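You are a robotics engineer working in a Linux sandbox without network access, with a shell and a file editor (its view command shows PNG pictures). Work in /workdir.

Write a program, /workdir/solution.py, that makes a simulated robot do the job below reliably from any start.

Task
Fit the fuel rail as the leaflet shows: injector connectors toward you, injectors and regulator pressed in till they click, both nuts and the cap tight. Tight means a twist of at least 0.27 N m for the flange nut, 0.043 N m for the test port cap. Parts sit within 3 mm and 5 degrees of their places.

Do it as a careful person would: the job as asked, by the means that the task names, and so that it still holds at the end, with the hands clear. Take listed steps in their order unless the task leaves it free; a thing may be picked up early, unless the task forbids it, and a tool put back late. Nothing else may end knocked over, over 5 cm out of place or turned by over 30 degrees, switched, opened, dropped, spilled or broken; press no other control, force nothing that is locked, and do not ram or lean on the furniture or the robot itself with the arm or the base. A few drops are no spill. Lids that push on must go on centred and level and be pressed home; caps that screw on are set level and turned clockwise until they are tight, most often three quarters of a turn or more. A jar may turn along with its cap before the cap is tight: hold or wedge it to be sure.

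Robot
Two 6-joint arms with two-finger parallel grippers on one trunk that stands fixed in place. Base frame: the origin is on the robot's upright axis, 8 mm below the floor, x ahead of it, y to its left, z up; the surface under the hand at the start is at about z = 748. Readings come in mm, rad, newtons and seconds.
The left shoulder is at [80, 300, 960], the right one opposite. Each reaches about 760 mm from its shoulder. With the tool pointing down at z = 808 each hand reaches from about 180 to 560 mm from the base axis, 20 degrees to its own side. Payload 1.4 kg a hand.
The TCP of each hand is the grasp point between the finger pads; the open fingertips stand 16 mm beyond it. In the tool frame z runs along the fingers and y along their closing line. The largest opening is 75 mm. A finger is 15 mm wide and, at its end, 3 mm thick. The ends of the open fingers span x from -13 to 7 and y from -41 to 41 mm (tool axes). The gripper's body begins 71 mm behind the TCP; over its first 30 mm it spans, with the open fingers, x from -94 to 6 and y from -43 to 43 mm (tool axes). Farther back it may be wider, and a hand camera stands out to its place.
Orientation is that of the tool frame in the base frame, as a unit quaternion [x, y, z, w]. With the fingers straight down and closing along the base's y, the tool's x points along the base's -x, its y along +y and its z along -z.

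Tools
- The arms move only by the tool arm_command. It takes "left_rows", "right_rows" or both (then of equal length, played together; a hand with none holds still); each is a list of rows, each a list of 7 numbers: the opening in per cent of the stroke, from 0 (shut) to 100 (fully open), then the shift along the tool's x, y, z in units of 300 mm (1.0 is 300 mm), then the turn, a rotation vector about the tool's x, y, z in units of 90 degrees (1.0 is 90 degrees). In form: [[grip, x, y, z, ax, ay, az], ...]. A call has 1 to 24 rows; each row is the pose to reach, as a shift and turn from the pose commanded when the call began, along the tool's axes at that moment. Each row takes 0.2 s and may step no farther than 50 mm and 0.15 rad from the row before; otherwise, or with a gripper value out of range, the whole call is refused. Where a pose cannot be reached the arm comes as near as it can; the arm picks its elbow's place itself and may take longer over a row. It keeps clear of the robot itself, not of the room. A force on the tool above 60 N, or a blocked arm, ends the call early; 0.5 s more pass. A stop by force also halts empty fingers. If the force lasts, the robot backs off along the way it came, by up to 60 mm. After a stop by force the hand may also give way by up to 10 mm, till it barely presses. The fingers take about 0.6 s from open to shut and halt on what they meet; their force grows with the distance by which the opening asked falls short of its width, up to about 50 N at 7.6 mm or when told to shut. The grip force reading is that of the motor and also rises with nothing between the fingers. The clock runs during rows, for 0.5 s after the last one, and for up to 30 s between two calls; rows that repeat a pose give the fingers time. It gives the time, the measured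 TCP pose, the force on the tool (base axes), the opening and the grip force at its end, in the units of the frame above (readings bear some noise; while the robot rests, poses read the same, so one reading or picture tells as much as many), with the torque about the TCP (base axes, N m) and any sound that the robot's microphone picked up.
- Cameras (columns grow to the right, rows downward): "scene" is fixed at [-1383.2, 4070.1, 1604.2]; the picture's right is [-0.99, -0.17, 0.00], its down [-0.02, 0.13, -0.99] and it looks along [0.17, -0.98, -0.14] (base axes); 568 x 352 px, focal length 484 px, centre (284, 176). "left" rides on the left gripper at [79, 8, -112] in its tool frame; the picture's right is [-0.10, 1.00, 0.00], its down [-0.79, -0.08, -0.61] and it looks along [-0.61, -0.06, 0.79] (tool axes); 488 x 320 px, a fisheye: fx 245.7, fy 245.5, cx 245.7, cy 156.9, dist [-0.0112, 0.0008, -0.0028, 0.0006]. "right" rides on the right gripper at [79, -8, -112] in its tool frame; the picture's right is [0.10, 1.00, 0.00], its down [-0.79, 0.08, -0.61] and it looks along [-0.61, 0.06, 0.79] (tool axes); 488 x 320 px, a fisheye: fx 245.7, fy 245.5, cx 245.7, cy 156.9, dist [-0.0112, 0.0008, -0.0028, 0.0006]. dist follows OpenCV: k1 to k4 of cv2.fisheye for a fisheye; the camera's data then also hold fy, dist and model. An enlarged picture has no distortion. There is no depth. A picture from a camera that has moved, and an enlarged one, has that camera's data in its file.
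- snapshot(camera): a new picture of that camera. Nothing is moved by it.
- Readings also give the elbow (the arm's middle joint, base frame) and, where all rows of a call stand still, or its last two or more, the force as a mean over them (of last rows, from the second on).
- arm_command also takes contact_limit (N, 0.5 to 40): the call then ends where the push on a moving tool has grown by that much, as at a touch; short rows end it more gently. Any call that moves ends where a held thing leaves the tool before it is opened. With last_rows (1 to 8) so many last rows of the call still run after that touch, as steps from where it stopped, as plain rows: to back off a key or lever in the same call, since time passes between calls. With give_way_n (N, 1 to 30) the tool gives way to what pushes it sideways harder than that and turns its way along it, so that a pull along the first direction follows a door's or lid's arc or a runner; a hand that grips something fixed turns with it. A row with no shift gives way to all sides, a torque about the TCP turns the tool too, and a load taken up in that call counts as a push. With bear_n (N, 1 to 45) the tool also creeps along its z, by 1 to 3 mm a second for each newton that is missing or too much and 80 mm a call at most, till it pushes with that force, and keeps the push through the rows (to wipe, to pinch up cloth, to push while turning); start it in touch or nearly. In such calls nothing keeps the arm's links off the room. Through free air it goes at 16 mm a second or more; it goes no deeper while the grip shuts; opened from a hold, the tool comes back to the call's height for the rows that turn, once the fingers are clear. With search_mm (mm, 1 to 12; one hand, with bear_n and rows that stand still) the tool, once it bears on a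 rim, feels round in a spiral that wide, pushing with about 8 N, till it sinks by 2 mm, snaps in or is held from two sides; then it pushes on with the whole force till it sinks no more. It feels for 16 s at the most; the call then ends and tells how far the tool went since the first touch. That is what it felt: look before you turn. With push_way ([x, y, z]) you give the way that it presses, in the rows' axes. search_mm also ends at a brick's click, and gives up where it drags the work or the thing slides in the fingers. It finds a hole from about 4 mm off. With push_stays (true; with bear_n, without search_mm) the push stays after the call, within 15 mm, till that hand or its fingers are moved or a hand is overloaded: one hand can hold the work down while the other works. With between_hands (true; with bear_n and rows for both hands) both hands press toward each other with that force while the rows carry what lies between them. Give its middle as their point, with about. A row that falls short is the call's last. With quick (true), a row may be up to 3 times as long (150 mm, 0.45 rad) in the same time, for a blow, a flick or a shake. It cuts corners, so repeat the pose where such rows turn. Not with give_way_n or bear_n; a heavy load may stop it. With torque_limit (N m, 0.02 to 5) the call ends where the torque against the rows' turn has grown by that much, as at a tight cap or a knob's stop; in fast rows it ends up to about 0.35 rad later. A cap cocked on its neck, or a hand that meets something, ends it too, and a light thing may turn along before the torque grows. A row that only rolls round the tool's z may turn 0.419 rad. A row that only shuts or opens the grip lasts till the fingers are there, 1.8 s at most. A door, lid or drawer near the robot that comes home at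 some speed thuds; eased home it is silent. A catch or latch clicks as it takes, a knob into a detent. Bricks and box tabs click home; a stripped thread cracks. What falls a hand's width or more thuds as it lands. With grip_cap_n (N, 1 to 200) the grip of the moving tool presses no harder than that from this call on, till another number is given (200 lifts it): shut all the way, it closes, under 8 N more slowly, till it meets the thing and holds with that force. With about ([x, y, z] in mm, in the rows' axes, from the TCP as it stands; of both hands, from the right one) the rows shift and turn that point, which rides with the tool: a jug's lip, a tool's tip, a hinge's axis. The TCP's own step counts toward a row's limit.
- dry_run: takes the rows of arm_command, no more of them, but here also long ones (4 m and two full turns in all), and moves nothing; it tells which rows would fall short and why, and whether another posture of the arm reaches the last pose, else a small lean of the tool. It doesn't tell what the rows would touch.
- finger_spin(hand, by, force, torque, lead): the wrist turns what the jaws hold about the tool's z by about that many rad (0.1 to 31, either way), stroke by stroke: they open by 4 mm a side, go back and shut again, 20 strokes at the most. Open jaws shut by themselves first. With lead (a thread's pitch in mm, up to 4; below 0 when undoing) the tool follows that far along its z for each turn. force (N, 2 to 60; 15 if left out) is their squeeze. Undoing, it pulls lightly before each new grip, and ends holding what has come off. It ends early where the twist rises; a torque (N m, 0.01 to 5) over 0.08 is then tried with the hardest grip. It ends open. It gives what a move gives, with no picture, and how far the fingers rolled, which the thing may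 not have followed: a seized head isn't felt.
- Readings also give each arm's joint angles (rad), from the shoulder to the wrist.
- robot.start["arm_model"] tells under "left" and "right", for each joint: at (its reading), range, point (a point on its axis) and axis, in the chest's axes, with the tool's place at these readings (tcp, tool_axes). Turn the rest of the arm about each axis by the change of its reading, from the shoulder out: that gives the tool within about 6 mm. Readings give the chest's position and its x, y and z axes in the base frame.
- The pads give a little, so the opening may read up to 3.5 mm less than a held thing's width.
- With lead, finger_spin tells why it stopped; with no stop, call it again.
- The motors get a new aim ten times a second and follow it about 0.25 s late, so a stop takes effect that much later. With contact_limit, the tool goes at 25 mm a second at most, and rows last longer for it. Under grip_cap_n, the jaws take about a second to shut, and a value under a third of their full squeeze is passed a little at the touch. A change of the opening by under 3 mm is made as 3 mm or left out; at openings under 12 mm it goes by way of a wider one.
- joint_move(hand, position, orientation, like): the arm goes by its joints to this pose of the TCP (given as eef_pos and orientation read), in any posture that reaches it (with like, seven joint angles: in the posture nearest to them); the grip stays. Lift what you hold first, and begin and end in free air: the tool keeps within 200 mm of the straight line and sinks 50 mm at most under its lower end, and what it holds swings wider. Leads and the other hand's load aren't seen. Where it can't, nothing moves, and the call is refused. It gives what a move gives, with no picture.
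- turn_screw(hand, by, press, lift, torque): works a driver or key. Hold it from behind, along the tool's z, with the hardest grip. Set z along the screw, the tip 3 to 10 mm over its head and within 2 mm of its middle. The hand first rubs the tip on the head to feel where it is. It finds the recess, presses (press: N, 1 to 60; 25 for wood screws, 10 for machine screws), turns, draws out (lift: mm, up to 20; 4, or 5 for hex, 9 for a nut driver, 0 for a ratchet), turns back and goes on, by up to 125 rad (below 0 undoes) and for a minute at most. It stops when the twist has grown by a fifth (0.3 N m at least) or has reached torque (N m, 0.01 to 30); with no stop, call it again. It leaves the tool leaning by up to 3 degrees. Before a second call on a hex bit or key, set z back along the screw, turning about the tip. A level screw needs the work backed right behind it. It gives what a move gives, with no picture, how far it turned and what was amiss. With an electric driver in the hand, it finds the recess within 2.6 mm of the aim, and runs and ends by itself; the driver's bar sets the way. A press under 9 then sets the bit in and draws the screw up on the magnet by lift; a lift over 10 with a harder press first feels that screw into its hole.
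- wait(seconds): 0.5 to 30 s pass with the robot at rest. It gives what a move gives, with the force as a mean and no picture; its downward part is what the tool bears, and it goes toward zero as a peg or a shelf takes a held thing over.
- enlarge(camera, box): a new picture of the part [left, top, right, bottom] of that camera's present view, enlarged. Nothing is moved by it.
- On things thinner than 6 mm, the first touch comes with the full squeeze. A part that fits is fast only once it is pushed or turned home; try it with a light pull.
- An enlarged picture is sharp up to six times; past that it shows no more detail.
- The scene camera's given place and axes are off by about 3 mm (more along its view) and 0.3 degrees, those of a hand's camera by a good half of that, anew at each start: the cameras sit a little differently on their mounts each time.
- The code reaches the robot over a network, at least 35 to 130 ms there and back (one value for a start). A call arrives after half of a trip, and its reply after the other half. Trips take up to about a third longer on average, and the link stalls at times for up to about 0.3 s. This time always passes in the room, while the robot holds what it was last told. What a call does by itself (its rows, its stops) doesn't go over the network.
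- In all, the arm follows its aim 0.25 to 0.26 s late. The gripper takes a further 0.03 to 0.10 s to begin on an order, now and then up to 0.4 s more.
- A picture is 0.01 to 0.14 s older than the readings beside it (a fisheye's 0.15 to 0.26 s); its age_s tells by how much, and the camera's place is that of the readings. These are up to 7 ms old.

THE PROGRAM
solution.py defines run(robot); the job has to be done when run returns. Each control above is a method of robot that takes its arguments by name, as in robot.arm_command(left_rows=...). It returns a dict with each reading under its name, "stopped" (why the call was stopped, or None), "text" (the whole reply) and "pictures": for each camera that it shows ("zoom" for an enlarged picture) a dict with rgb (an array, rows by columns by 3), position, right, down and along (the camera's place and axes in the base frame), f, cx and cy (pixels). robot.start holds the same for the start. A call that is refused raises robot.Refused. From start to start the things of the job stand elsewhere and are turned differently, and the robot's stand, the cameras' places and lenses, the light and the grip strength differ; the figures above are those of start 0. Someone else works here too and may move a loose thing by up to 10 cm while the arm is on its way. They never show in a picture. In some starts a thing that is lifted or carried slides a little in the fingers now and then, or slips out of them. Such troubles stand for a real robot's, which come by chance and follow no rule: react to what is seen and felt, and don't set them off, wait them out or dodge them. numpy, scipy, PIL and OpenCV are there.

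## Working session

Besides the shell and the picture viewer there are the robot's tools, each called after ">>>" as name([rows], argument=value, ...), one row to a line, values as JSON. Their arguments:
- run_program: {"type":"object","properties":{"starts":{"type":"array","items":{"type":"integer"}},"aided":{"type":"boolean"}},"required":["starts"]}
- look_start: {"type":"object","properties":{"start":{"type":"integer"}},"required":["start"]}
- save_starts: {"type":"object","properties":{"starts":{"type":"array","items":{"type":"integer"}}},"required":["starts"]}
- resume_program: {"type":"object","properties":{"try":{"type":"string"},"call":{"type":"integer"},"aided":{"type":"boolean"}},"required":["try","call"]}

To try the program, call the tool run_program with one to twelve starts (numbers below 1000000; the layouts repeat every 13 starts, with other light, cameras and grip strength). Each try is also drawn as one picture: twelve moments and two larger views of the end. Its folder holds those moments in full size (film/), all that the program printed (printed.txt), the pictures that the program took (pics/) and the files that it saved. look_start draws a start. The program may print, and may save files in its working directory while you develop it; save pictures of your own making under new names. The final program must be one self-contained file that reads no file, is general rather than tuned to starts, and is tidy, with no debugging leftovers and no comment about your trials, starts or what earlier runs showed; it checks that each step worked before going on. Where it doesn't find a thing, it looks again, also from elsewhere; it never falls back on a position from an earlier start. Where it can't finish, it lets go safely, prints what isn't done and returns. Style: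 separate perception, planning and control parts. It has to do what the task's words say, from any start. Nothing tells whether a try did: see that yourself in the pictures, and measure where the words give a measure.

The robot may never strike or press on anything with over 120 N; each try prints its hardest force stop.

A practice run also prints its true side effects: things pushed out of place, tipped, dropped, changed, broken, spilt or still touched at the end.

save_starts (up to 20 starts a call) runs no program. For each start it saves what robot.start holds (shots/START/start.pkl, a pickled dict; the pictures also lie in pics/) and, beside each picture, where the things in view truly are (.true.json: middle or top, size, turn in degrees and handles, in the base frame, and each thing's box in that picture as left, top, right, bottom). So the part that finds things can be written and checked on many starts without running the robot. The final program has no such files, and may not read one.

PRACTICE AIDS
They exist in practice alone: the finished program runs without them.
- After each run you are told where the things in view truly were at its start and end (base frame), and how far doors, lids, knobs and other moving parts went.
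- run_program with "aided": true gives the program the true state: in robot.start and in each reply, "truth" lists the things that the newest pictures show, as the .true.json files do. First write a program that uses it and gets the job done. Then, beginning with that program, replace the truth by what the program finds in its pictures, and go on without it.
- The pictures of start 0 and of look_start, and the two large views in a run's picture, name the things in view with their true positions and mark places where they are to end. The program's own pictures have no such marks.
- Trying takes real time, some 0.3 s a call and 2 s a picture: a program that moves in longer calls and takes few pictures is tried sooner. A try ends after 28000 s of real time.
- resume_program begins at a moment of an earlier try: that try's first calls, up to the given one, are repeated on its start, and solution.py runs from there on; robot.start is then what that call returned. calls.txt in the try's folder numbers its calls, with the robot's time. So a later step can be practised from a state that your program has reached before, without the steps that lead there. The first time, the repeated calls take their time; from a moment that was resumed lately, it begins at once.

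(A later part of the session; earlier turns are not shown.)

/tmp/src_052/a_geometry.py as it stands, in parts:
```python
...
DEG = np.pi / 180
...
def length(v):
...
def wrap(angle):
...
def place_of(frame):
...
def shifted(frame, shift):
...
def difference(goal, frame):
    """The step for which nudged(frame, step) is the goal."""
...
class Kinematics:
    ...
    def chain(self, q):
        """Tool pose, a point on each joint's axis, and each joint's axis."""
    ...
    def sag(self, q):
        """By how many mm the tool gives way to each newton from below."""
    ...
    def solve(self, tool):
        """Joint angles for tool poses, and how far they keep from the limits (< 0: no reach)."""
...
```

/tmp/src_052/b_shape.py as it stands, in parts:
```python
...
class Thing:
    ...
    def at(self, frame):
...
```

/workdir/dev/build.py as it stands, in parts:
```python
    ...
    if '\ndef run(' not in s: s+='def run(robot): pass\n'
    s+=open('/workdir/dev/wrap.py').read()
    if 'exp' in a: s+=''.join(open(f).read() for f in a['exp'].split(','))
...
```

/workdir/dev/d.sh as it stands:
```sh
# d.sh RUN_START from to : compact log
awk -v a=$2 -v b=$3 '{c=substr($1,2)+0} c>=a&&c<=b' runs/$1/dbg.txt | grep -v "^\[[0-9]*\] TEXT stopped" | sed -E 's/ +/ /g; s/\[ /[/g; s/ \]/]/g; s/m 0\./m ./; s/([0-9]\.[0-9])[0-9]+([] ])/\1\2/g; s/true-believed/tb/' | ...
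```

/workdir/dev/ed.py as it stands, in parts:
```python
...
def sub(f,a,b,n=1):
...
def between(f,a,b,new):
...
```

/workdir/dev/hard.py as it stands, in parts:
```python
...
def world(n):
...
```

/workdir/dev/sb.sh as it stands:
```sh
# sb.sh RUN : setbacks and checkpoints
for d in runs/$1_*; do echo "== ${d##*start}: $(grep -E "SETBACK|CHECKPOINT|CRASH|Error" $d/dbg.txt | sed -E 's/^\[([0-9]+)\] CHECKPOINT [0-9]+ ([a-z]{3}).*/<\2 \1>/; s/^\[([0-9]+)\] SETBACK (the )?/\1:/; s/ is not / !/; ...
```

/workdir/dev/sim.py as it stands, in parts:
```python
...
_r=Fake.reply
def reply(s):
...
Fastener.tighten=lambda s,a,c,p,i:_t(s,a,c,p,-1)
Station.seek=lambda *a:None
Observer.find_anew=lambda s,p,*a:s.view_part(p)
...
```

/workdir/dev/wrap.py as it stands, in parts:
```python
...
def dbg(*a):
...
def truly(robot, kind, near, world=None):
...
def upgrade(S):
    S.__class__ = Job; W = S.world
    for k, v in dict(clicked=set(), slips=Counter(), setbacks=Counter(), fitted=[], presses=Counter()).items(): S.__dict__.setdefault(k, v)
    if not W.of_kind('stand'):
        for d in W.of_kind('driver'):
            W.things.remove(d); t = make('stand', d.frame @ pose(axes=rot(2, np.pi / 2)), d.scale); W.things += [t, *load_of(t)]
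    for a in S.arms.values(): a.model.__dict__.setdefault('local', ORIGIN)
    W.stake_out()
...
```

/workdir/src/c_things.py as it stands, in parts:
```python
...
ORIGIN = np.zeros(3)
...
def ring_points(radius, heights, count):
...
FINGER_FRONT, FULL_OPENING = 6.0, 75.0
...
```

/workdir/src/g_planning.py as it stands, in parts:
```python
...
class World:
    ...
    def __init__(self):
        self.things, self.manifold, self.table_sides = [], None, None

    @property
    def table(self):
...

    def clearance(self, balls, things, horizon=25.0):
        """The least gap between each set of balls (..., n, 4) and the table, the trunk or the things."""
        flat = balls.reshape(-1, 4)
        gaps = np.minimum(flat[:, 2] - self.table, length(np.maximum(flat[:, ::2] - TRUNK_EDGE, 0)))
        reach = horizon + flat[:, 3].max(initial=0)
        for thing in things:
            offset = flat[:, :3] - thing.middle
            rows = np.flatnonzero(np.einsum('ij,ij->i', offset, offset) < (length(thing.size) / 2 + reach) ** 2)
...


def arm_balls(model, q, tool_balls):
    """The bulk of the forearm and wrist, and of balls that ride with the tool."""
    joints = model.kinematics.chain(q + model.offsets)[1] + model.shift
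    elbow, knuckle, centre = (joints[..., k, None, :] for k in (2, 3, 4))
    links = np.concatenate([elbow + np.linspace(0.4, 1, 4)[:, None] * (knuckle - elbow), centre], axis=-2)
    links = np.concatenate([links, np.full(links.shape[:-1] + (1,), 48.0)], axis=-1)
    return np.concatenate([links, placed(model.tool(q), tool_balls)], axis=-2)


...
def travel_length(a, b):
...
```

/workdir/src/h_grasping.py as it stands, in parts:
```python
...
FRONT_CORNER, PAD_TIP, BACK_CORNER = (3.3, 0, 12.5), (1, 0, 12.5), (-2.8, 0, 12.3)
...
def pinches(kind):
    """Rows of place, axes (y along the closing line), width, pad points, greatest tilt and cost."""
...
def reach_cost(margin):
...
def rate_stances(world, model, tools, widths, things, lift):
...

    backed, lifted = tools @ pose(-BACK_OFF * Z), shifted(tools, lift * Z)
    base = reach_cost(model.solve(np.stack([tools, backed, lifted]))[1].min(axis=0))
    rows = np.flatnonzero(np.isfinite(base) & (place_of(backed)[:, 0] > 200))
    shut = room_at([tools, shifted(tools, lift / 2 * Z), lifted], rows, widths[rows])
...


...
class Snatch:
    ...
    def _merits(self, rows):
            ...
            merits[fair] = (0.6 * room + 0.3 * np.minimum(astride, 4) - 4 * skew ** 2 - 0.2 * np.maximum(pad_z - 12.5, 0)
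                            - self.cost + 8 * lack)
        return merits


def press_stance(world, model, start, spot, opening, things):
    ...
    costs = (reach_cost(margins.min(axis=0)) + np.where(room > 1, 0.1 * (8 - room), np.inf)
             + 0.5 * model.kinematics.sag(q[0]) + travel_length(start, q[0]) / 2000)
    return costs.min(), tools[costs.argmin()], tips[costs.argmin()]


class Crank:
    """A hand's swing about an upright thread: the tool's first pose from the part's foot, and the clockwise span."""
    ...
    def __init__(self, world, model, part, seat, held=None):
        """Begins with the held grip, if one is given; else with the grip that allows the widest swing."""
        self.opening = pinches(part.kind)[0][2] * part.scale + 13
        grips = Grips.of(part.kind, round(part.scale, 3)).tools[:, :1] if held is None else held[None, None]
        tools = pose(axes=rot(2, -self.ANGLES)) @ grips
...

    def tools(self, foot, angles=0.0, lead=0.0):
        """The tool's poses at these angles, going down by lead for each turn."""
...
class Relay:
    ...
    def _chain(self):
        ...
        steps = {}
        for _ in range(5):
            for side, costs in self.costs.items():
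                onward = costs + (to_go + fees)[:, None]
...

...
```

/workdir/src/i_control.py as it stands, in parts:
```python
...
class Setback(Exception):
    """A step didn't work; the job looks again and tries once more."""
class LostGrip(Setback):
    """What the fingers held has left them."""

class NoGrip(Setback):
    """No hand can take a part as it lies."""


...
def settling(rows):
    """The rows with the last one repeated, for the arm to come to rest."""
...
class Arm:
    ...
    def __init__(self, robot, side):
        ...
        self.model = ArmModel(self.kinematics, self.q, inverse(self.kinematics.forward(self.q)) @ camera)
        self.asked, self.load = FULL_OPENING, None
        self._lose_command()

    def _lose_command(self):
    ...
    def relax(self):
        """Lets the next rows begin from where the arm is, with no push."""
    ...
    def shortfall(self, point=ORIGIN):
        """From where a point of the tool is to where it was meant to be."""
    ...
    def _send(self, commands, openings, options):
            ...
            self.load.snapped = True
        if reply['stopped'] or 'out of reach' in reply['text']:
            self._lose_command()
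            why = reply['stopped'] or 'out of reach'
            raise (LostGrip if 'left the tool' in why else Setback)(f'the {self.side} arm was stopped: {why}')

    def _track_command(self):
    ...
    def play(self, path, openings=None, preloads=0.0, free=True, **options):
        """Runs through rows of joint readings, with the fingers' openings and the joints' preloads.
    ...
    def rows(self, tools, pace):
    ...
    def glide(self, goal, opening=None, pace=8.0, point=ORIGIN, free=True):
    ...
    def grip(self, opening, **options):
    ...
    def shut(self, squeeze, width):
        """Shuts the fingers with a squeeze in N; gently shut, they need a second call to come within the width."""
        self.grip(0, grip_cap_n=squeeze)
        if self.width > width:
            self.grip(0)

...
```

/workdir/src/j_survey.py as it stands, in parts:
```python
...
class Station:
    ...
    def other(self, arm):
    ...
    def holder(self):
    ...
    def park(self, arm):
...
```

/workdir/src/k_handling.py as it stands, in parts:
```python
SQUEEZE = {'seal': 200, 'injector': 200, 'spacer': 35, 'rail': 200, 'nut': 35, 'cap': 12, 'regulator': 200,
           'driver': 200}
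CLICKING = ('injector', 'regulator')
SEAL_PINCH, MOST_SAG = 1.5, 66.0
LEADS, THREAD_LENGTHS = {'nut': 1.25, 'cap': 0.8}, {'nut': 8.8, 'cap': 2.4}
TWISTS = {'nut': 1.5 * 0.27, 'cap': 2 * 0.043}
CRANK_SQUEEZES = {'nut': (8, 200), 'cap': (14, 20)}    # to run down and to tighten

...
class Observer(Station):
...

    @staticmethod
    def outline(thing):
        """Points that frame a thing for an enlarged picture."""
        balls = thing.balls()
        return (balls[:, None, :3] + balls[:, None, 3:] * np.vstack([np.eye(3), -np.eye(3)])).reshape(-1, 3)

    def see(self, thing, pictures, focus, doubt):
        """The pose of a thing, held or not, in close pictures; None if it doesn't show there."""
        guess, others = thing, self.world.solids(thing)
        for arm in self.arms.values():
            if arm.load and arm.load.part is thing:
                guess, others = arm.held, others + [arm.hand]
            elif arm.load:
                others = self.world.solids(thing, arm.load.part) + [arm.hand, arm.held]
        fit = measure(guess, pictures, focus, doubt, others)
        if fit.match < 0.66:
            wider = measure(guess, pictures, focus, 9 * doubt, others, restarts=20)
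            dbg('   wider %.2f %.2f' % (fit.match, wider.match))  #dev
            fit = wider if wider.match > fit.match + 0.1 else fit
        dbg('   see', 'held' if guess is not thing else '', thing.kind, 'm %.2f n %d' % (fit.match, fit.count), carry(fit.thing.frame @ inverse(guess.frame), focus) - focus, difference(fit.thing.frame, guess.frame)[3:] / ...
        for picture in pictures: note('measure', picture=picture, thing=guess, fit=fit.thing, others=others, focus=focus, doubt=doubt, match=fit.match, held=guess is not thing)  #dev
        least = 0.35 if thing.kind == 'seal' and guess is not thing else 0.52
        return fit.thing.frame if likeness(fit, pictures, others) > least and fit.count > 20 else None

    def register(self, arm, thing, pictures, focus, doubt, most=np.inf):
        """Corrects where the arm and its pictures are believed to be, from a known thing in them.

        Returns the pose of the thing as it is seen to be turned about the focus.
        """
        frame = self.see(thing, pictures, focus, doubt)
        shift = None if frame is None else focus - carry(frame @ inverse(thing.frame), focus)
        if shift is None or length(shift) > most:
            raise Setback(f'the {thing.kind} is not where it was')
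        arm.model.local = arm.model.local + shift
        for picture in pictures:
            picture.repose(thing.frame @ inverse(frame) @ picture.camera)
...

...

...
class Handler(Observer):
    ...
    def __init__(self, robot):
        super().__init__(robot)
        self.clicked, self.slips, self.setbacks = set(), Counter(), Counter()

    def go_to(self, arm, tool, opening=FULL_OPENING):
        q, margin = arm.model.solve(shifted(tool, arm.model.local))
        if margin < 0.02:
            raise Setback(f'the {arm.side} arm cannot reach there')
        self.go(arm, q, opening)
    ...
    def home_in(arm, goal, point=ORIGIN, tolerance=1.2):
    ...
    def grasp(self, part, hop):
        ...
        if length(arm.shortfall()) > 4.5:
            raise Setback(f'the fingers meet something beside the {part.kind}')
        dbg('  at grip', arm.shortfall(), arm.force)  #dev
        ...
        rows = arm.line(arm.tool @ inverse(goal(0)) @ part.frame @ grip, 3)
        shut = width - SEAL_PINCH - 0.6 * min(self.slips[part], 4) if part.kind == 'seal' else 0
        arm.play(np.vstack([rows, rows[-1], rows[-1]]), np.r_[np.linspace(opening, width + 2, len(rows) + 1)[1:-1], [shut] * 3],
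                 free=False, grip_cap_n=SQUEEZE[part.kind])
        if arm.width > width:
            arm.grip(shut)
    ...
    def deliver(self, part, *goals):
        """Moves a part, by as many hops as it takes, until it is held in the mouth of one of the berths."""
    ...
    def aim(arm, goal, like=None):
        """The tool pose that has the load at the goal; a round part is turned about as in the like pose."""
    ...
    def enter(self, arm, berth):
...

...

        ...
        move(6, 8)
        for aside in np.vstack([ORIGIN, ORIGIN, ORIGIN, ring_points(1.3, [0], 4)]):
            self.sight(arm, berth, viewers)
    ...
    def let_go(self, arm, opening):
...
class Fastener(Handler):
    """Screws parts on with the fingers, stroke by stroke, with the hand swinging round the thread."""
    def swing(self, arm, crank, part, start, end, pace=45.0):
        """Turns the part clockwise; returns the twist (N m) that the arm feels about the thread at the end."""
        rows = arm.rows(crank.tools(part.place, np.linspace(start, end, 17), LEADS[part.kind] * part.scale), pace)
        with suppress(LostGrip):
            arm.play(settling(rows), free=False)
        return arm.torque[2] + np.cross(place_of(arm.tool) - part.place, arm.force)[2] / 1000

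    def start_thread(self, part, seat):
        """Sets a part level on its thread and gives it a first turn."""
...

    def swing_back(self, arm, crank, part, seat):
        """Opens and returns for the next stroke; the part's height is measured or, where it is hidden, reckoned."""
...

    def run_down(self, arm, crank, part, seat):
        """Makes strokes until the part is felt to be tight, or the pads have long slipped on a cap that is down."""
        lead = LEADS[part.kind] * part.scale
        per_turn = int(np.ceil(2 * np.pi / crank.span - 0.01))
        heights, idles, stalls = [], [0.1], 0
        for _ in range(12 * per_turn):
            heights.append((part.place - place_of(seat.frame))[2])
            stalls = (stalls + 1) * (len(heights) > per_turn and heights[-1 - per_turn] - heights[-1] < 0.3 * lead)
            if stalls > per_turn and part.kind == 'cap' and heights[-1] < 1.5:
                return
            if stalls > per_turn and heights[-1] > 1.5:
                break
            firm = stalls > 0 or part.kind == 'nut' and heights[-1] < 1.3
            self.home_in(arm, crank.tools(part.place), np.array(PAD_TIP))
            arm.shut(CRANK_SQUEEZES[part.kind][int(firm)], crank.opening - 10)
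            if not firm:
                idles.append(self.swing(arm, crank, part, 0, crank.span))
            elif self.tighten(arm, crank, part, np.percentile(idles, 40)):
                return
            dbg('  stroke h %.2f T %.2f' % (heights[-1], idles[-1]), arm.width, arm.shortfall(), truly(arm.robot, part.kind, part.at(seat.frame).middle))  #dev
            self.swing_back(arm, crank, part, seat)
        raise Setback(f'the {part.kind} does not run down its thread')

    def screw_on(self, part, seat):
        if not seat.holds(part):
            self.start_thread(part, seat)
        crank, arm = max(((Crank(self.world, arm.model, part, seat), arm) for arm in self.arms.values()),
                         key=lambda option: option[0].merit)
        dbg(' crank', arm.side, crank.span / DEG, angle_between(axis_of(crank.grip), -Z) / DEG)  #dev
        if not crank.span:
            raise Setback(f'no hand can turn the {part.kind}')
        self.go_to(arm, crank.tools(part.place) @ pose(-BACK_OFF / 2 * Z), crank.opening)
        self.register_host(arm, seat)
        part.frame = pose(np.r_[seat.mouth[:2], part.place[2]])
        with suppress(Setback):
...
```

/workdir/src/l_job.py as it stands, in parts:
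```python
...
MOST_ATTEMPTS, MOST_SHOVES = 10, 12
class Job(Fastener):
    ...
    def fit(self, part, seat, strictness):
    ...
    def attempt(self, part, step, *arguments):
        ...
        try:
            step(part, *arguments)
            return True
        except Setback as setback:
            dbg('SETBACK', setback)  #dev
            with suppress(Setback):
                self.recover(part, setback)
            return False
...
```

```bash
cd /workdir; cat dev/th.py; python3 dev/th.py 056 2>&1 | cut -c1-170 | head -40; grep -n "def lever" -A8 src/a_geometry.py
```

```text
"""th.py RUN... : truth during thread starts"""
import pickle,sys,glob,re,numpy as np
for d in sorted(sum([glob.glob(f'/workdir/runs/{r}*') for r in sys.argv[1:]],[])):
    log,_=pickle.load(open(d+'/log.pkl','rb')); L={e['call']:e for e in log}; txt=open(d+'/dbg.txt').read().split('\n'); last=None
    for l in txt:
        m=re.match(r'\[(\d+)\] +sight \[(.*?)\] (nut|cap) true-believed \[(.*?)\]',l)
        if m: last=m
        c=re.match(r'\[(\d+)\] +crank',l)
        if c and last:
            nm={'nut':'flange','cap':'port cap'}[last[3]]; out=[]; p0=None
            for k in range(int(last[1]),int(c[1])+1):
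                e=L[k]; r=e['reply']; T=[t for t in r.get('truth') or [] if nm in t['name']]
                if not T: continue
                if p0 is None: t=max(T,key=lambda t:t['centre'][2]); p0=np.array(t['centre']); y0=t['yaw']; continue
                t=min(T,key=lambda t:np.linalg.norm(t['centre']-p0))
                sd=[s for s in('left','right') if s+'_rows' in e['kw']]
                if sd and (r[sd[0]+'_width']<45): out.append((np.array(t['centre']),(t['yaw']-y0+180)%360-180,r[sd[0]+'_force'][2]))
            fin=[t for e in log[-120:] for t in e['reply'].get('truth') or [] if nm in t['name'] and np.linalg.norm((t['centre']-p0)[:2])<10]
            f=np.array(fin[-1]['centre']) if fin else p0
            print(d[-11:-8]+d[-2:],last[3],' '.join('%d,%d,%d/%d/%.0fN'%(*(p-f),y,F) for p,y,F in out[-5:-1])); last=None
05665 nut 0,0,8/0/7N 0,0,8/0/-3N 0,0,8/-67/7N 0,0,8/-67/-1N
05665 nut -1,-3,12/0/1N 1,-2,14/0/-2N 0,0,8/-97/-3N 0,0,8/-97/-2N
05665 cap 0,0,2/1/-7N 0,1,3/2/1N 0,0,2/-71/-1N 0,0,2/-72/-2N
05674 nut 0,0,8/1/4N 0,0,8/-65/-3N 0,0,7/-118/-2N 0,0,7/-118/1N
05674 nut 0,0,8/1/-1N 0,0,8/0/-3N 0,0,8/-59/0N 0,0,8/-59/0N
05674 cap 1,0,3/2/-0N 0,0,3/2/-1N 1,0,2/-64/1N 1,0,2/-64/-1N
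05677 nut 0,0,8/0/-0N 1,0,9/-1/-2N 0,0,8/-75/-3N 0,0,8/-75/-1N
05677 nut 0,0,10/0/1N 0,0,8/0/2N 0,0,8/-45/-1N 0,0,8/-45/-0N
05677 cap 0,0,2/0/-2N 0,0,3/0/-3N 0,0,2/-53/-0N 0,0,2/-53/-1N
05678 nut 0,0,8/2/1N 0,0,8/1/-5N 0,0,8/-64/-1N 0,0,8/-64/1N
05678 nut 0,0,8/1/-1N 0,0,8/-59/-1N 0,0,8/-103/6N 0,0,8/-103/1N
05678 cap 0,0,2/0/1N 0,0,2/2/4N 0,0,2/-57/-1N 0,0,2/-57/0N
05679 nut 0,1,9/0/1N 0,0,8/-66/-0N 0,0,7/-120/3N 0,0,7/-120/1N
05679 nut 0,1,9/0/1N 0,1,9/-67/1N 0,0,8/-120/-1N 0,0,8/-120/-2N
05679 cap -1,0,3/0/-0N 0,0,2/-69/2N 0,0,2/-122/-2N 0,0,2/-122/-2N
05680 nut 0,0,7/0/5N 0,0,7/0/-2N 0,0,6/-60/-1N 0,0,6/-60/0N
05680 nut 0,0,7/1/0N 0,0,7/1/-2N 0,0,6/-88/-4N 0,0,6/-88/-1N
05680 cap 0,0,2/0/-2N 0,0,2/1/4N 0,0,2/-62/4N 0,0,2/-63/1N
05681 nut -3,-1,12/0/5N 0,0,8/-1/5N 0,0,8/-98/-3N 0,0,8/-98/1N
05681 nut 0,0,8/3/3N 0,0,8/-63/6N 0,0,8/-116/6N 0,0,8/-116/1N
05681 cap -1,0,4/0/-1N 0,0,3/2/7N 0,0,3/-87/-2N 0,0,3/-87/-1N
05682 nut 0,0,10/0/-1N 0,0,10/0/-1N 0,0,8/-44/-2N 0,0,8/-45/-2N
05682 nut 0,0,9/0/2N 0,0,8/0/6N 0,0,7/-89/0N 0,0,7/-89/2N
05682 cap -1,-1,7/0/1N 0,-1,3/-1/2N 0,-1,2/-96/-1N 0,-1,2/-96/-2N
05683 nut -1,0,10/0/3N 0,0,11/0/0N -1,2,10/-44/-1N -24,-10,-120/81/-1N
05683 nut 1,0,9/1/2N 1,0,9/1/0N 0,0,5/-43/-2N 0,0,5/-43/1N
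05684 nut 0,0,8/0/6N 0,0,8/1/-2N 0,0,7/-66/-1N 0,0,7/-66/-1N
05684 nut -3,0,11/0/4N 0,0,8/-63/1N 0,0,7/-112/-0N 0,0,7/-112/1N
05684 cap 0,0,2/-1/2N 0,0,2/-1/0N 0,0,2/-83/0N 0,0,2/-83/0N
05685 nut 0,0,11/0/0N 0,0,10/0/6N 0,0,7/-74/-1N 0,0,7/-74/1N
05685 nut 0,0,8/0/2N 0,0,7/0/-0N 0,0,7/-52/-1N 0,0,7/-52/-2N
05685 cap 1,-1,5/0/-1N 1,0,4/0/-1N 1,0,2/-59/-2N 1,0,2/-59/-2N
05686 nut 0,0,6/0/2N 0,0,6/-61/-3N 0,0,6/-104/-2N 0,0,6/-104/-1N
05686 nut 0,0,8/0/2N 0,0,6/-65/-2N 0,0,6/-112/-2N 0,0,6/-112/-1N
05686 cap 1,0,3/0/1N 1,0,2/1/2N 1,0,2/-73/-2N 1,0,2/-74/-2N
151:def lever(arm):
152-    """Turns a step of a frame into the step of a point that rides at arm from it."""
153-    matrix = np.eye(6)
154-    matrix[:3, 3:] = np.cross(np.eye(3), arm).T
155-    return matrix
156-
157-
158-def spread(shift, turn_deg, axes=np.eye(3)):
159-    """Covariance of a step, from standard deviations along and about the given axes."""
```

```bash
cd /workdir; cat > /tmp/e1.py <<'EOF'
exec(open('/workdir/dev/ed.py').read())
sub('g_planning', '''    joints = model.kinematics.chain(q + model.offsets)[1] + model.shift
    elbow, knuckle, centre = (joints[..., k, None, :] for k in (2, 3, 4))
    links = np.concatenate([elbow + np.linspace(0.4, 1, 4)[:, None] * (knuckle - elbow), centre], axis=-2)
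''', '''    _, joints, axes = model.kinematics.chain(q + model.offsets)
    elbow, knuckle, centre = (joints[..., k, None, :] + model.shift for k in (2, 3, 4))
    motor = centre + 60 * axes[..., 4, None, :]
    links = np.concatenate([elbow + np.linspace(0.4, 1, 4)[:, None] * (knuckle - elbow), centre, motor], axis=-2)
''')
sub('g_planning', '''        self.things, self.manifold, self.table_sides = [], None, None
''', '''        self.things, self.manifold, self.table_sides = [], None, None
        self.mishaps = []
''')
sub('g_planning', '''    def clearance(self, balls, things, horizon=25.0):
''', '''    def wariness(self, tools):
        """A cost for tool poses like those in which something has gone wrong."""
        costs = np.zeros(tools.shape[:-2])
        for tool, cost in self.mishaps:
            miss = difference(tools, tool)
            costs += cost * (length(miss[..., :3]) < 70) * (length(miss[..., 3:]) < 20 * DEG)
        return costs

    def clearance(self, balls, things, horizon=25.0):
''')
sub('h_grasping', '''    base = reach_cost(model.solve(np.stack([tools, backed, lifted]))[1].min(axis=0))
''', '''    base = reach_cost(model.solve(np.stack([tools, backed, lifted]))[1].min(axis=0)) + world.wariness(tools)
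''')
sub('h_grasping', '''                            - self.cost + 8 * lack)
''', '''                            - self.cost + 8 * lack - self.world.wariness(takes[fair]))
''')
sub('h_grasping', '''             + 0.5 * model.kinematics.sag(q[0]) + travel_length(start, q[0]) / 2000)
''', '''             + 0.5 * model.kinematics.sag(q[0]) + travel_length(start, q[0]) / 2000 + world.wariness(tools))
''')
sub('i_control', '''class NoGrip(Setback):
''', '''class Bump(Setback):
    """An arm or a hand has met something."""


class NoGrip(Setback):
''')
sub('i_control', '''        self.asked, self.load = FULL_OPENING, None
''', '''        self.asked, self.load, self.leaning = FULL_OPENING, None, False
''')
sub('i_control', '''        if reply['stopped'] or 'out of reach' in reply['text']:
            self._lose_command()
            why = reply['stopped'] or 'out of reach'
            raise (LostGrip if 'left the tool' in why else Setback)(f'the {self.side} arm was stopped: {why}')
''', '''        leant_before, self.leaning = self.leaning, 'leant on' in reply['text']
        if reply['stopped'] or 'out of reach' in reply['text']:
            self._lose_command()
            why = reply['stopped'] or 'out of reach'
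            raise (LostGrip if 'left the tool' in why else Bump)(f'the {self.side} arm was stopped: {why}')
        if self.leaning and not leant_before:
            self.relax()
            raise Bump(f'the {self.side} arm has brushed against something')
''')
sub('i_control', '''        self.grip(0, grip_cap_n=squeeze)
        if self.width > width:
''', '''        with suppress(LostGrip):
            self.grip(0, grip_cap_n=squeeze)
        if self.width > width:
''')
sub('k_handling', 'SEAL_PINCH, MOST_SAG = 1.5, 66.0', 'SEAL_PINCH, MOST_SAG = 1.9, 66.0')
sub('k_handling', '''TWISTS = {'nut': 1.5 * 0.27, 'cap': 2 * 0.043}
''', '''TIGHT = {'nut': 0.27, 'cap': 0.043}
SURELY_TIGHT = {'nut': 1.5 * TIGHT['nut'], 'cap': 2 * TIGHT['cap']}
''')
sub('k_handling', '''        self.clicked, self.slips, self.setbacks = set(), Counter(), Counter()

    def go_to(self, arm, tool, opening=FULL_OPENING):
''', '''        self.clicked, self.slips, self.setbacks = set(), Counter(), Counter()
        self.stance = None

    def go_to(self, arm, tool, opening=FULL_OPENING):
        self.stance = tool
''')
sub('k_handling', "raise Setback(f'the fingers meet something", "raise Bump(f'the fingers meet something")
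sub('k_handling', '''        shut = width - SEAL_PINCH - 0.6 * min(self.slips[part], 4) if part.kind == 'seal' else 0
        arm.play(np.vstack([rows, rows[-1], rows[-1]]), np.r_[np.linspace(opening, width + 2, len(rows) + 1)[1:-1], [shut] * 3],
                 free=False, grip_cap_n=SQUEEZE[part.kind])
''', '''        shut = width - SEAL_PINCH - 0.5 * min(self.slips[part], 4) if part.kind == 'seal' else 0
        openings = np.r_[np.linspace(opening, width + 2, len(rows) + 1)[1:-1], [shut] * 3]
        with suppress(LostGrip):
            arm.play(settling(settling(rows)), openings, free=False, grip_cap_n=SQUEEZE[part.kind])
''')
between('k_handling', '    def start_thread(', '    def swing_back(', '''    @staticmethod
    def holds_fast(arm):
        """Pulls lightly on what the hand holds; False if that comes up."""
        arm.glide(shifted(arm.tool, 8 * Z), pace=3, free=False)
        dbg('  pulled', arm.shortfall(np.array(PAD_TIP)), arm.force)  #dev
        return arm.shortfall(np.array(PAD_TIP))[2] > 3.5

    def start_thread(self, part, seat):
        """Sets a part level on its thread and turns it till it has caught."""
        arm, hop = self.deliver(part, seat)
        self.park(self.other(arm))
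        part.frame = frame = shifted(seat.frame, THREAD_LENGTHS[part.kind] * part.scale * Z)
        crank = Crank(self.world, arm.model, part, seat, shifted(self.aim(arm, frame), -part.place))
        for depth in (1, 3, 5):
            pressed = part.at(shifted(frame, -depth * Z))
            arm.glide(crank.tools(pressed.place), pace=3, free=False)
            self.swing(arm, crank, pressed, 0, crank.span, 30)
            if self.holds_fast(arm):
                self.let_go(arm, hop.put_opening)
                part.frame = frame
                return
            arm.play(arm.rows(crank.tools(pressed.place + 8 * Z, np.linspace(crank.span, 0, 17)), 30))
        raise Setback(f'the {part.kind} does not catch its thread')

    def tighten(self, arm, crank, part, idle):
        """One stroke in short steps, up to a twist well over what is asked for; returns the twists that were felt."""
        angle, twists = 0.0, [0.0, 0.0]
        while angle < crank.span and min(twists[-2:]) < SURELY_TIGHT[part.kind] and arm.width > 5:
            step = min(np.interp(twists[-1], (0.1, 0.4), (20, 4)) * DEG, crank.span - angle)
            twists.append(self.swing(arm, crank, part, angle, angle + step, 25) - idle)
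            angle += step
        dbg('  twists', np.array(twists[2:]), 'idle %.2f' % idle, arm.width)  #dev
        return np.array(twists)

''')
between('k_handling', '    def run_down(', '    def screw_on(', '''    def run_down(self, arm, crank, part, seat):
        """Makes strokes until the part is felt to be tight, or the pads have long slipped on a cap that is down.

        The cap's small twist hardly shows beside the joints' friction, so it gets three turns at the least.
        """
        lead, is_nut = LEADS[part.kind] * part.scale, part.kind == 'nut'
        per_turn = int(np.ceil(2 * np.pi / crank.span - 0.01))
        heights, idles, tight_steps, stalls = [], [0.1], [], 0
        for stroke in range(12 * per_turn):
            heights.append((part.place - place_of(seat.frame))[2])
            stalls = (stalls + 1) * (stroke >= per_turn and heights[-1 - per_turn] - heights[-1] < 0.3 * lead)
            may_end = is_nut or stroke * crank.span > 5.9 * np.pi
            if stalls > per_turn and may_end and heights[-1] > 1.5:
                break
            if stalls > per_turn and may_end and not is_nut:
                return
            firm = stalls > 0 or is_nut and heights[-1] < 1.3
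            self.home_in(arm, crank.tools(part.place), np.array(PAD_TIP))
            arm.shut(CRANK_SQUEEZES[part.kind][int(firm)], crank.width + 3)
            if arm.width < crank.width - 3.5:
                raise LostGrip(f'the {part.kind} is not on its thread')
            if firm:
                twists = self.tighten(arm, crank, part, np.percentile(idles, 40))
                tight_steps.append(is_nut * (twists > 1.2 * TIGHT[part.kind]).sum())
                slips_when_tight = sum(tight_steps) > 2 and np.count_nonzero(tight_steps) > 1
                if may_end and (twists[-2:].min() >= SURELY_TIGHT[part.kind] or slips_when_tight):
                    return
            else:
                idles.append(self.swing(arm, crank, part, 0, crank.span))
            dbg('  stroke h %.2f T %.2f' % (heights[-1], idles[-1]), arm.width, arm.shortfall(), truly(arm.robot, part.kind, part.at(seat.frame).middle))  #dev
            self.swing_back(arm, crank, part, seat)
        raise Setback(f'the {part.kind} does not run down its thread')

''')
sub('h_grasping', '''        self.opening = pinches(part.kind)[0][2] * part.scale + 13
''', '''        self.width = pinches(part.kind)[0][2] * part.scale
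        self.opening = self.width + 13
''')
sub('l_job', '''        try:
            step(part, *arguments)
            return True
        except Setback as setback:
            dbg('SETBACK', setback)  #dev
''', '''        self.stance = None
        try:
            step(part, *arguments)
            return True
        except Setback as setback:
            dbg('SETBACK', setback)  #dev
            if self.stance is not None and not isinstance(setback, NoGrip):
                self.world.mishaps.append((self.stance, 0.8 if isinstance(setback, Bump) else 0.25))
''')
s=open('/workdir/dev/wrap.py').read()
s=s.replace("presses=Counter()).items(): S.__dict__.setdefault(k, v)\n","presses=Counter(), stance=None).items(): S.__dict__.setdefault(k, v)\n    W.__dict__.setdefault('mishaps', [])\n    for a in S.arms.values(): a.__dict__.setdefault('leaning', False)\n")
open('/workdir/dev/wrap.py','w').write(s)
EOF
cat dev/ed.py; python3 /tmp/e1.py; grep -h "stroke h" runs/056_*/dbg.txt | awk '{print int($7)}' | sort -n | uniq -c | tr '\n' ';'; bash dev/sb.sh 056 | grep -E "== (83|84)" | cut -c1-1500
```

```text
import re
def sub(f,a,b,n=1):
    f='/workdir/'+(f if '/' in f else f'src/{f}.py'); s=open(f).read(); assert a in s,(f,a); open(f,'w').write(s.replace(a,b,n))
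def between(f,a,b,new):
    f='/workdir/'+(f if '/' in f else f'src/{f}.py'); s=open(f).read(); i=s.index(a); j=s.index(b,i+1) if b else len(s); open(f,'w').write(s[:i]+new+s[j:])
     39 0;      3 1;      1 2;      1 3;      1 5;     14 6;      1 9;     56 11;    142 12;    163 13;     38 14;     68 15;     38 16;     33 17;     29 18;== 83: <sur 137>;153:noway injector;332:driver does not go in;<lai 352>;<sea 489>;543:left stop out of reach;<inj 734>;<spa 780>;<rai 829>;1030:nut !where it was put;1043:noway nut;1056:nut cannot be pushed;1058:nut cannot be pushed;1060:nut cannot be pushed;1062:nut cannot be pushed;1275:noway nut;1291:nut cannot be pushed;1293:nut cannot be pushed;1295:nut cannot be pushed;1297:nut cannot be pushed;1336:driver does not go in;1378:driver does not go in;1420:driver does not go in;1462:driver does not go in;1493:noway nut;1506:nut cannot be pushed;1508:nut cannot be pushed;1510:nut cannot be pushed;1512:nut cannot be pushed;1529:noway nut;1545:nut cannot be pushed;1547:nut cannot be pushed;1549:nut cannot be pushed;1551:nut cannot be pushed;1569:noway nut;1584:nut cannot be pushed;1586:nut cannot be pushed;1588:nut cannot be pushed;1590:nut cannot be pushed;1613:noway nut;1628:nut cannot be pushed;1630:nut cannot be pushed;1632:nut cannot be pushed;1634:nut cannot be pushed;1674:driver does not go in;1703:noway nut;1715:nut cannot be pushed;1717:nut cannot be pushed;1719:nut cannot be pushed;1721:nut cannot be pushed;1772:noway nut;1787:nut cannot be pushed;1789:nut cannot be pushed;1791:nut cannot be pushed;1793:nut cannot be pushed;1835:noway nut;1850:nut cannot be pushed;1852:nut cannot be pushed;1854:nut cannot be pushed;1856:nut cannot be pushed;1873:noway nut;1887:nut cannot be pushed;1889:nut cannot be pushed;1890:nut cannot be pushed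;1891:nut cannot be pushed;1928:driv
== 84: <sur 131>;<lai 132>;<sea 289>;<inj 545>;<spa 596>;<rai 628>;<nut 1045>;<cap 1150>;<reg 1183>;
```

```bash
cd /workdir; bash dev/d.sh 056_start83 296 352 | grep -vE "see +(stand|manifold)" | cut -c1-140 | head -60
```

```text
[299] at 6 [0.5 0.3 5.1] [0.1 -0.1 0.0] [2.1 0.5 0.5]
[301] wider 0.6 0.67
[301] see held driver m .65 n 595 [0.2 -1.4 -0.5] [0.7 0.1 0.5]
[301] sight [1.1 -0.2 5.2] driver tb [-0.5 -2.1 -2.1] yaw -78 tilt 1
[302] at -3.5 [0.2 -2.0 2.7] [-0.4 -0.2 0.2] [4.4 -0.8 7.7]
[305] wider 0.6 0.67
[305] see held driver m .64 n 581 [0.1 -0.1 -0.1] [0.0 0.0 0.2]
[305] sight [0.3 -0.5 7.2] driver tb [-0.5 -2.2 -2.1] yaw -78 tilt 1
[306] at -3.5 [-0.4 0.1 1.3] [-0.0 -0.1 0.3] [-3.3 2.2 8.5]
[309] wider 0.6 0.67
[309] see held driver m .63 n 592 [0.1 -0.4 -0.2] [0.1 0.0 0.1]
[309] sight [-0.9 -1.1 5.4] driver tb [-0.2 -2.2 -2.3] yaw -79 tilt 1
[310] at 4 [0.4 -0.0 4.7] [0.0 -0.0 -0.1] [-8.5 1.8 -2.6]
[311] at -3.5 [-2.3 -1.5 1.2] [-0.3 0.3 0.2] [-0.4 -0.5 7.3]
[314] wider 0.6 0.66
[314] see held driver m .64 n 565 [0.0 -0.0 -0.1] [0.0 0.0 0.0]
[314] sight [0.6 -0.9 6.7] driver tb [-1.0 -0.7 -1.6] yaw -79 tilt 1
[315] at -3.5 [-0.1 0.1 0.4] [-0.1 0.0 0.3] [0.6 1.4 12.]
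[318] wider 0.6 0.66
[318] see held driver m .63 n 587 [0.0 -0.2 0.0] [0.0 0.0 0.1]
[318] sight [-1.3 -1.4 6.8] driver tb [-1.2 -2.1 -2.7] yaw -79 tilt 1
[319] at 4 [-1.8 1.1 2.7] [-0.0 0.2 0.1] [5.5 -0.9 3.4]
[320] at -3.5 [-2.5 -0.1 1.0] [-0.3 0.1 0.0] [3.3 1.2 13.2]
[323] see held driver m .66 n 568 [0.0 -0.2 -2.7] [-0.6 -0.2 0.2]
[323] sight [-0.1 -2.1 5.4] driver tb [-0.9 -0.4 0.6] yaw -79 tilt 1
[324] at 4 [-1.6 -2.1 3.7] [-0.4 -0.1 -0.1] [-7.8 2.3 -2.8]
[325] at -3.5 [-2.1 -0.1 -1.1] [-0.0 0.0 0.1] [2.6 0.2 7.5]
[328] see held driver m .66 n 594 [0.1 -0.7 -1.3] [-0.1 -0.0 -0.0]
[328] sight [-3.4 -1.6 3.6] driver tb [-1.1 -0.8 1.5] yaw -79 tilt 1
[329] at 4 [-1.1 -1.1 3.3] [-0. 0.0 -0.1] [1.4 -0.4 0.]
[330] at -3.5 [-0.6 -1.6 -2.0] [-0.0 0.1 0.1] [3.5 -0.5 9.2]
[331] at -7.0 [-0.6 -2.4 -2.6] [-0.2 0.1 0.1] [1.8 -0.3 10.5]
[332] SETBACK the driver does not go in
[333] plan driver 1.0 R(27/1>25/0)
[341] at 6 [0.6 -1.7 6.0] [-0.0 -0.2 -0.1] [8.8 -1.9 -0.7]
[343] see held driver m .67 n 584 [0.0 0.0 -0.1] [-0.0 0.0 0.0]
[343] sight [0.5 -1.3 5.2] driver tb [-0.6 -0.0 0.8] yaw -80 tilt 1
[344] at -3.5 [-0.2 0.1 -3.5] [0.1 0.2 -0.0] [-4.1 0.8 0.8]
[345] at -7.0 [0.2 -0.5 -6.6] [-0.0 -0.0 -0.0] [7.1 -1.5 0.2]
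[346] lowered [0.0 0.7 -1.4] [-8.1 2. 0.4]
[351] see driver m .71 n 269 [-0.2 0.0 4.1] [-2.1 0.2 -1.5]
[352] CHECKPOINT 352 laid cpu 235
[352] plan seal 1.6 L(29/0>29/0)
```

```bash
cd /workdir; grep -c "SETBACK" runs/05[3-6]_*/dbg.txt | wc -l; grep -H "does not go in" runs/05[0-6]_*/dbg.txt | sed -E 's/.dbg.txt:\[[0-9]*\] SETBACK//' | sort | uniq -c; grep -l " shove" runs/05[0-6]_*/dbg.txt | tr '\n' ' '; bash dev/d.sh 056_start83 1298 1500 | grep -E "sight|SETB|lowered" | cut -c1-100 | awk 'NR%3==1' | head -24
```

```text
32
      3 runs/055_start74 the driver does not go in
      9 runs/056_start83 the driver does not go in
runs/054_start52/dbg.txt runs/054_start57/dbg.txt runs/054_start60/dbg.txt runs/055_start65/dbg.txt runs/055_start67/dbg.txt runs/055_start69/dbg.txt runs/055_start70/dbg.txt runs/055_start71/dbg.txt runs/055_start72/dbg.txt runs/055_start73/dbg.txt runs/056_start65/dbg.txt runs/056_start78/dbg.txt runs/056_start82/dbg.txt runs/056_start83/dbg.txt runs/056_start85/dbg.txt runs/056_start86/dbg.txt [1306] sight [0.3 -3.3 5.5] driver tb [0.1 -1.7 -2.4] yaw -79 tilt 1
[1319] sight [-1.5 -0.8 5.0] driver tb [0.2 -1.7 -2.9] yaw -79 tilt 1
[1333] sight [-2.8 0.8 7.7] driver tb [0.3 -2.1 -2.6] yaw -80 tilt 1
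[1352] sight [-0.8 -0.3 8.2] driver tb [0.1 -1.1 -2.1] yaw -80 tilt 1
[1365] sight [-1.9 -0.3 5.5] driver tb [0.2 -1.3 -2.4] yaw -80 tilt 1
[1378] SETBACK the driver does not go in
[1398] sight [-1.7 -3.4 6.9] driver tb [0.0 -1.5 -1.8] yaw -80 tilt 1
[1412] sight [-2.0 0.4 5.8] driver tb [0.2 -1.3 -2.7] yaw -80 tilt 1
[1431] sight [1.7 -0.3 8.5] driver tb [-0.0 -0.8 -2.4] yaw -80 tilt 1
[1444] sight [-1.7 -0.6 4.9] driver tb [0.2 -1.0 -2.8] yaw -80 tilt 1
[1459] sight [-3.6 -1.4 6.6] driver tb [-0.2 -1.9 -1.5] yaw -80 tilt 1
[1478] sight [-2.4 -1.2 4.0] driver tb [-0.1 -0.5 1.0] yaw -80 tilt 1
[1493] SETBACK there is no way to bring the nut to its place
```

```bash
cd /workdir; cat > /tmp/e2.py <<'EOF'
exec(open('/workdir/dev/ed.py').read())
sub('k_handling', "fit = wider if wider.match > fit.match + 0.1 else fit", "fit = wider if wider.match > fit.match + (0.015 if thing.kind == 'driver' else 0.1) else fit")
sub('k_handling', "np.vstack([ORIGIN, ORIGIN, ORIGIN, ring_points(1.3, [0], 4)])", "np.vstack([ORIGIN, ORIGIN, ring_points(1.2, [0], 3), ring_points(2.4, [0], 5)])")
sub('l_job', "            for _ in range(5):\n                if self.holder() or driver", "            for _ in range(MOST_ATTEMPTS):\n                if self.holder() or driver")
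s=open('/workdir/dev/sim.py').read()
s=s.replace("Station.seek=lambda","Fastener.holds_fast=staticmethod(lambda a:True)\nStation.seek=lambda")
open('/workdir/dev/sim.py','w').write(s)
EOF
python3 /tmp/e2.py; python3 dev/build.py exp=dev/x6.py; cat dev/par2.sh; (timeout 560 python3 dev/sim.py 0 1 2 3 4 5 6 > /tmp/s1.txt 2>&1 & timeout 560 python3 dev/sim.py 7 8 9 10 11 12 > /tmp/s2.txt 2>&1; wait); cut -c1-260 /tmp/s1.txt /tmp/s2.txt
```

```text
3682 lines
# par2.sh script prefix n... : splits the starts over two processes
export OMP_NUM_THREADS=1 OPENBLAS_NUM_THREADS=1; s=$1; p=$2; shift 2; A=(); B=(); i=0
for n in "$@"; do if ((i++%2)); then B+=($p$n); else A+=($p$n); fi; done
(timeout 560 python3 $s "${A[@]}" > /tmp/a.txt 2>&1 & timeout 560 python3 $s "${B[@]}" > /tmp/b.txt 2>&1; wait); cat /tmp/a.txt /tmp/b.txt
```

```bash
cd /workdir; export OMP_NUM_THREADS=1 OPENBLAS_NUM_THREADS=1; head -5 dev/vt.py; nohup python3 -u dev/sim.py 0 1 2 3 4 5 6 7 8 9 10 11 12 > /tmp/s1.txt 2>&1 &
sleep 20; cd /workdir; cat > dev/x8.py <<'EOF'
KINDS = ['nut', 'cap']
def _short(self, arm, crank, part, seat, _r=Fastener.run_down):
    if part.kind == 'cap' or not any(p.kind == 'nut' for p in self.fitted): return _r(self, arm, crank, part, seat)
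    self.fitted.append(part); part.frame = seat.frame
Fastener.run_down = _short
EOF
python3 dev/build.py exp=dev/x6.py,dev/x8.py state=056_start83:829
```

```text
import pickle,glob,sys,os,time
for f in sorted(glob.glob('/workdir/src/[a-z]_*.py')): exec(compile(open(f).read(),f,'exec'))
exec(open('/workdir/dev/mounts.py').read())
np.set_printoptions(precision=2,suppress=True,linewidth=170)
def loadlog(n): return pickle.load(open(glob.glob(f'/workdir/runs/{n}*/log.pkl')[0],'rb'))
3689 lines
```

>>> resume_program(try="056_start83", call=829, aided=true)

```text
start 83: the program ran to its end; ended at 2772 s after 323 calls; force stops 0; side effects: none; picture: runs/057_start83/film.png
truly, at the start (base frame, mm): injector seal middle [417.0, 251.0, 761.0], turned -79.0 degrees; injector seal middle [472.0, 262.0, 761.0], turned -79.0 degrees; injector seal middle [527.0, 272.0, 761.0], turned -79.0 degrees; injector seal middle [582.0, 283.0, 761.0], turned -79.0 degrees; fuel rail middle [459.0, -45.0, 753.0], turned 91.0 degrees; rail spacer middle [502.0, -302.0, 762.0], turned -92.0 degrees; rail spacer middle [558.0, -304.0, 762.0], turned -92.0 degrees; green injector middle [373.0, -50.0, 741.0], turned -59.0 degrees; green injector middle [693.0, 284.0, 741.0], turned 1.0 degrees; green injector middle [448.0, 342.0, 741.0], turned -48.0 degrees; flange nut middle [499.0, -361.0, 754.0], turned -92.0 degrees; flange nut middle [555.0, -364.0, 754.0], turned -92.0 degrees; pressure regulator middle [617.0, -254.0, 748.0], turned -100.0 degrees; test port cap middle [616.0, -366.0, 758.0], turned -92.0 degrees; nut driver middle [513.0, -484.0, 800.0], turned -79.0 degrees; nut driver stand middle [513.0, -484.0, 747.0], turned -79.0 degrees
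truly, at the end (base frame, mm): injector seal middle [569.0, -155.0, 798.0], turned -58.0 degrees; injector seal middle [560.0, 83.0, 798.0], turned -143.0 degrees; injector seal middle [566.0, -75.0, 798.0], turned -148.0 degrees; injector seal middle [563.0, 4.0, 798.0], turned -131.0 degrees; fuel rail middle [583.0, -26.0, 864.0], turned -88.0 degrees; rail spacer middle [607.0, -114.0, 843.0], turned -43.0 degrees; rail spacer middle [601.0, 45.0, 843.0], turned -74.0 degrees; green injector middle [561.0, -155.0, 820.0], turned -88.0 degrees; green injector middle [555.0, 3.0, 820.0], turned -85.0 degrees; green injector middle [552.0, 83.0, 820.0], turned -87.0 degrees; green injector middle [558.0, -76.0, 820.0], turned -85.0 degrees; flange nut middle [607.0, -114.0, 868.0], turned -123.0 degrees; flange nut middle [600.0, 45.0, 863.0], turned -50.0 degrees; pressure regulator middle [618.0, -455.0, 748.0], turned -90.0 degrees; test port cap middle [559.0, 103.0, 884.0], turned 51.0 degrees; nut driver middle [513.0, -484.0, 800.0], turned -80.0 degrees
UNDONE ['1 regulator']
```

```bash
cd /workdir; bash dev/sb.sh 057; bash dev/d.sh 057_start83 0 9999 | grep -E "pulled|twists|RESULT|crank"; python3 dev/th.py 057; cut -c1-230 /tmp/s1.txt
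```

```text
== 83: <nut 1046>;<cap 1148>;
[853] pulled [1.1 -2.4 5.3] [-5.8 -5. -9.5]
[855] crank left 97.5 50.0
[992] twists [-0.0 -0.0 -0.0 0.0 0.0] idle 0.1 14.8
[1003] twists [-0.0 -0.0 0.1 0.4 0.5] idle 0.1 13.0
[1007] RESULT 0.7 mm .2 deg nut tb [-1.3 -2.6 1.5] yaw -50 tilt 0
[1034] pulled [0.4 -2.4 6.6] [-7.8 -5.5 -5.5]
[1036] crank right 112.5 50.0
[1045] RESULT 5.7 mm .3 deg nut tb [-1.0 -2.8 6.5] yaw -123 tilt 0
[1068] pulled [0.6 -1.1 5.8] [-1.3 -1.8 -3.9]
[1070] crank left 119.9 40.00000000000001
[1144] twists [0.1 0.2] idle 0.1 11.5
[1147] RESULT 0.3 mm 1.1 deg cap tb [-0.3 -3.7 1.1] yaw 51 tilt 0
05783 nut 1,0,6/0/-1N 0,0,5/-44/-0N 0,0,5/-44/-10N 0,0,5/-44/0N
05783 nut 0,1,2/0/1N 0,0,0/-95/-0N 0,0,0/-94/-6N 0,0,0/-94/-1N
05783 cap 0,0,2/0/4N 0,0,2/-37/0N 0,0,2/-37/-4N 0,0,2/-37/-1N
0 seal F:inj[184  75  10] -26.5 w16/14 sn !there is no way to bring the injector to its place sh[184  75]>[-17  98]:4.8 sh[166 123]>[ 5 59]:4.3 sh[156 174]>[ 5 19]:4.0 sh[160 200]>[20  0]:4.5 sh[184 191]>[-17  10]:1.8 sh[172 214]>
0 injector 7.04:Lw13@0,8(42/40>41/39)ly455,204 5.34:Lw22@0,29(38/25>59/0)up520,84 5.03:Lw22@0,27(30/5>30/5)ly381,184
0 274s 527 calls
1 seal F:inj[150  64  15] 1.7 w22/19 sn
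1 injector 4.17:Lw22@0,32(5/5>5/5)ly399,81 4.49:Lw22@0,32(14/3>15/5)ly413,67
1 89s 470 calls
2 seal F:inj[153 -38  13] 4.52:Rw13@0,11(47/13>54/35)
2 injector 4.68:Lw14@-25,47(25/13>90/90)boss 2.6 w17/10 sn !there is no way to bring the injector to its place 4.53:Lw14@-21,47(29/11>90/90)boss
2 regulator 4.46:Rw40@2,29(31/28>14/0)ly367,-20
2 81s 445 calls
3 seal F:inj[ 86 182  16] 1.5 w22/2 sn
3 injector 2.8 w22/6 sn 4.63:Lw22@0,21(48/0>48/2)ly284,-25 4.51:Lw22@0,32(4/4>5/5)ly284,-25
3 143s 438 calls
4 seal F:inj[155 135  13] 2.1 w22/2 sn F:inj[140   4  15] -113.2 w17/31 sn !there is no way to bring the injector to its place sh[140   4]>[  18 -209]:3.7 sh[140 -47]>[  20 -118]:4.0 sh[140 -99]>[  10 -119]:4.3 sh[ 142 -152]>[  16
4 injector 2.8 w22/2 sn !there is no way to bring the injector to its place 4.24:Rw14@-21,47(29/6>90/90)boss 4.22:Lw14@-21,47(9/0>90/90)boss
4 regulator 5.50:Rw34@0,38(42/41>10/0)ly379,-13
4 216s 506 calls
5 seal F:reg[  40 -254   19] 3.0 w34/0 sn F:inj[151  65  10] -119.5 w16/29 sn !there is no way to bring the injector to its place sh[151  65]>[ 10 119]:3.3 sh[139 123]>[ 7 89]:-0.6 sh[117 179]>[-288   25]:-0.5 F:inj[ 58 174  16]
5 injector 7.17:Lw13@0,8(29/25>28/24)ly397,5 4.47:Lw14@-20,47(5/0>90/90)boss 4.76:Lw14@-20,47(20/0>90/90)boss 4.69:Lw22@0,29(50/25>44/0)boss 4.18:Lw40@-8,45(19/4>70/0)boss
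5 rail 4.28:R(10/0>10/0)up420,-77
5 nut span97
5 191s 512 calls
6 seal F:reg[ 153 -114   19] 2.0 w40/23 sn
6 injector 6.01:Lw22@0,27(30/3>30/5)ly404,-36 4.51:Lw14@-21,47(24/18>90/90)boss
6 60s 438 calls
7 seal F:inj[158 196  10] 2.8 w22/5 sn F:reg[ 171 -133   21] 0.5 w40/20 sn
7 injector 5.77:Lw22@0,21(11/11>15/5)ly492,221 4.13:Lw14@-21,47(50/0>90/90)boss 4.04:Lw40@-8,45(20/3>70/0)boss
7 56s 440 calls
8 seal F:inj[143  -8  14] -3.3 w14/0 sn !there is no way to bring the injector to its place sh[143  -8]>[  13 -159]:4.7 sh[149 -66]>[  11 -129]:4.8 sh[ 162 -123]>[  0 -60]:4.8
8 injector 6.64:Rw13@0,11(20/20>50/50)ly451,120 5.50:Lw22@0,27(30/5>30/5)ly385,137 6.32:Lw22@0,27(34/18>35/20)ly416,155
8 137s 480 calls
9 injector 5.35:Lw14@-23,47(26/0>24/0)ly462,300 5.96:Lw22@0,27(40/21>37/24)ly380,-157 4.12:Lw40@-8,45(20/2>70/0)boss
9 63s 436 calls
10 injector 6.57:Lw13@0,11(29/29>41/39)ly414,268 4.01:Lw14@-24,47(22/4>90/90)boss
10 49s 424 calls
11 injector 4.92:Lw22@0,28(38/26>59/0)up520,136 5.01:Lw22@0,29(49/25>44/0)up520,136 6.55:Lw22@0,27(27/23>28/24)ly500,348
11 regulator 5.13:Rw40@2,28(28/28>0/0)ly389,-12
11 49s 440 calls
12 injector 4.85:Lw22@0,28(29/3>59/0)up519,112
12 40s 425 calls
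```

```bash
cd /workdir; python3 dev/build.py exp=dev/x6.py; cp -r src /tmp/src058; df -h /workdir | tail -1
```

```text
3682 lines
/dev/vda        252G  8.2G   74G  10% /
```

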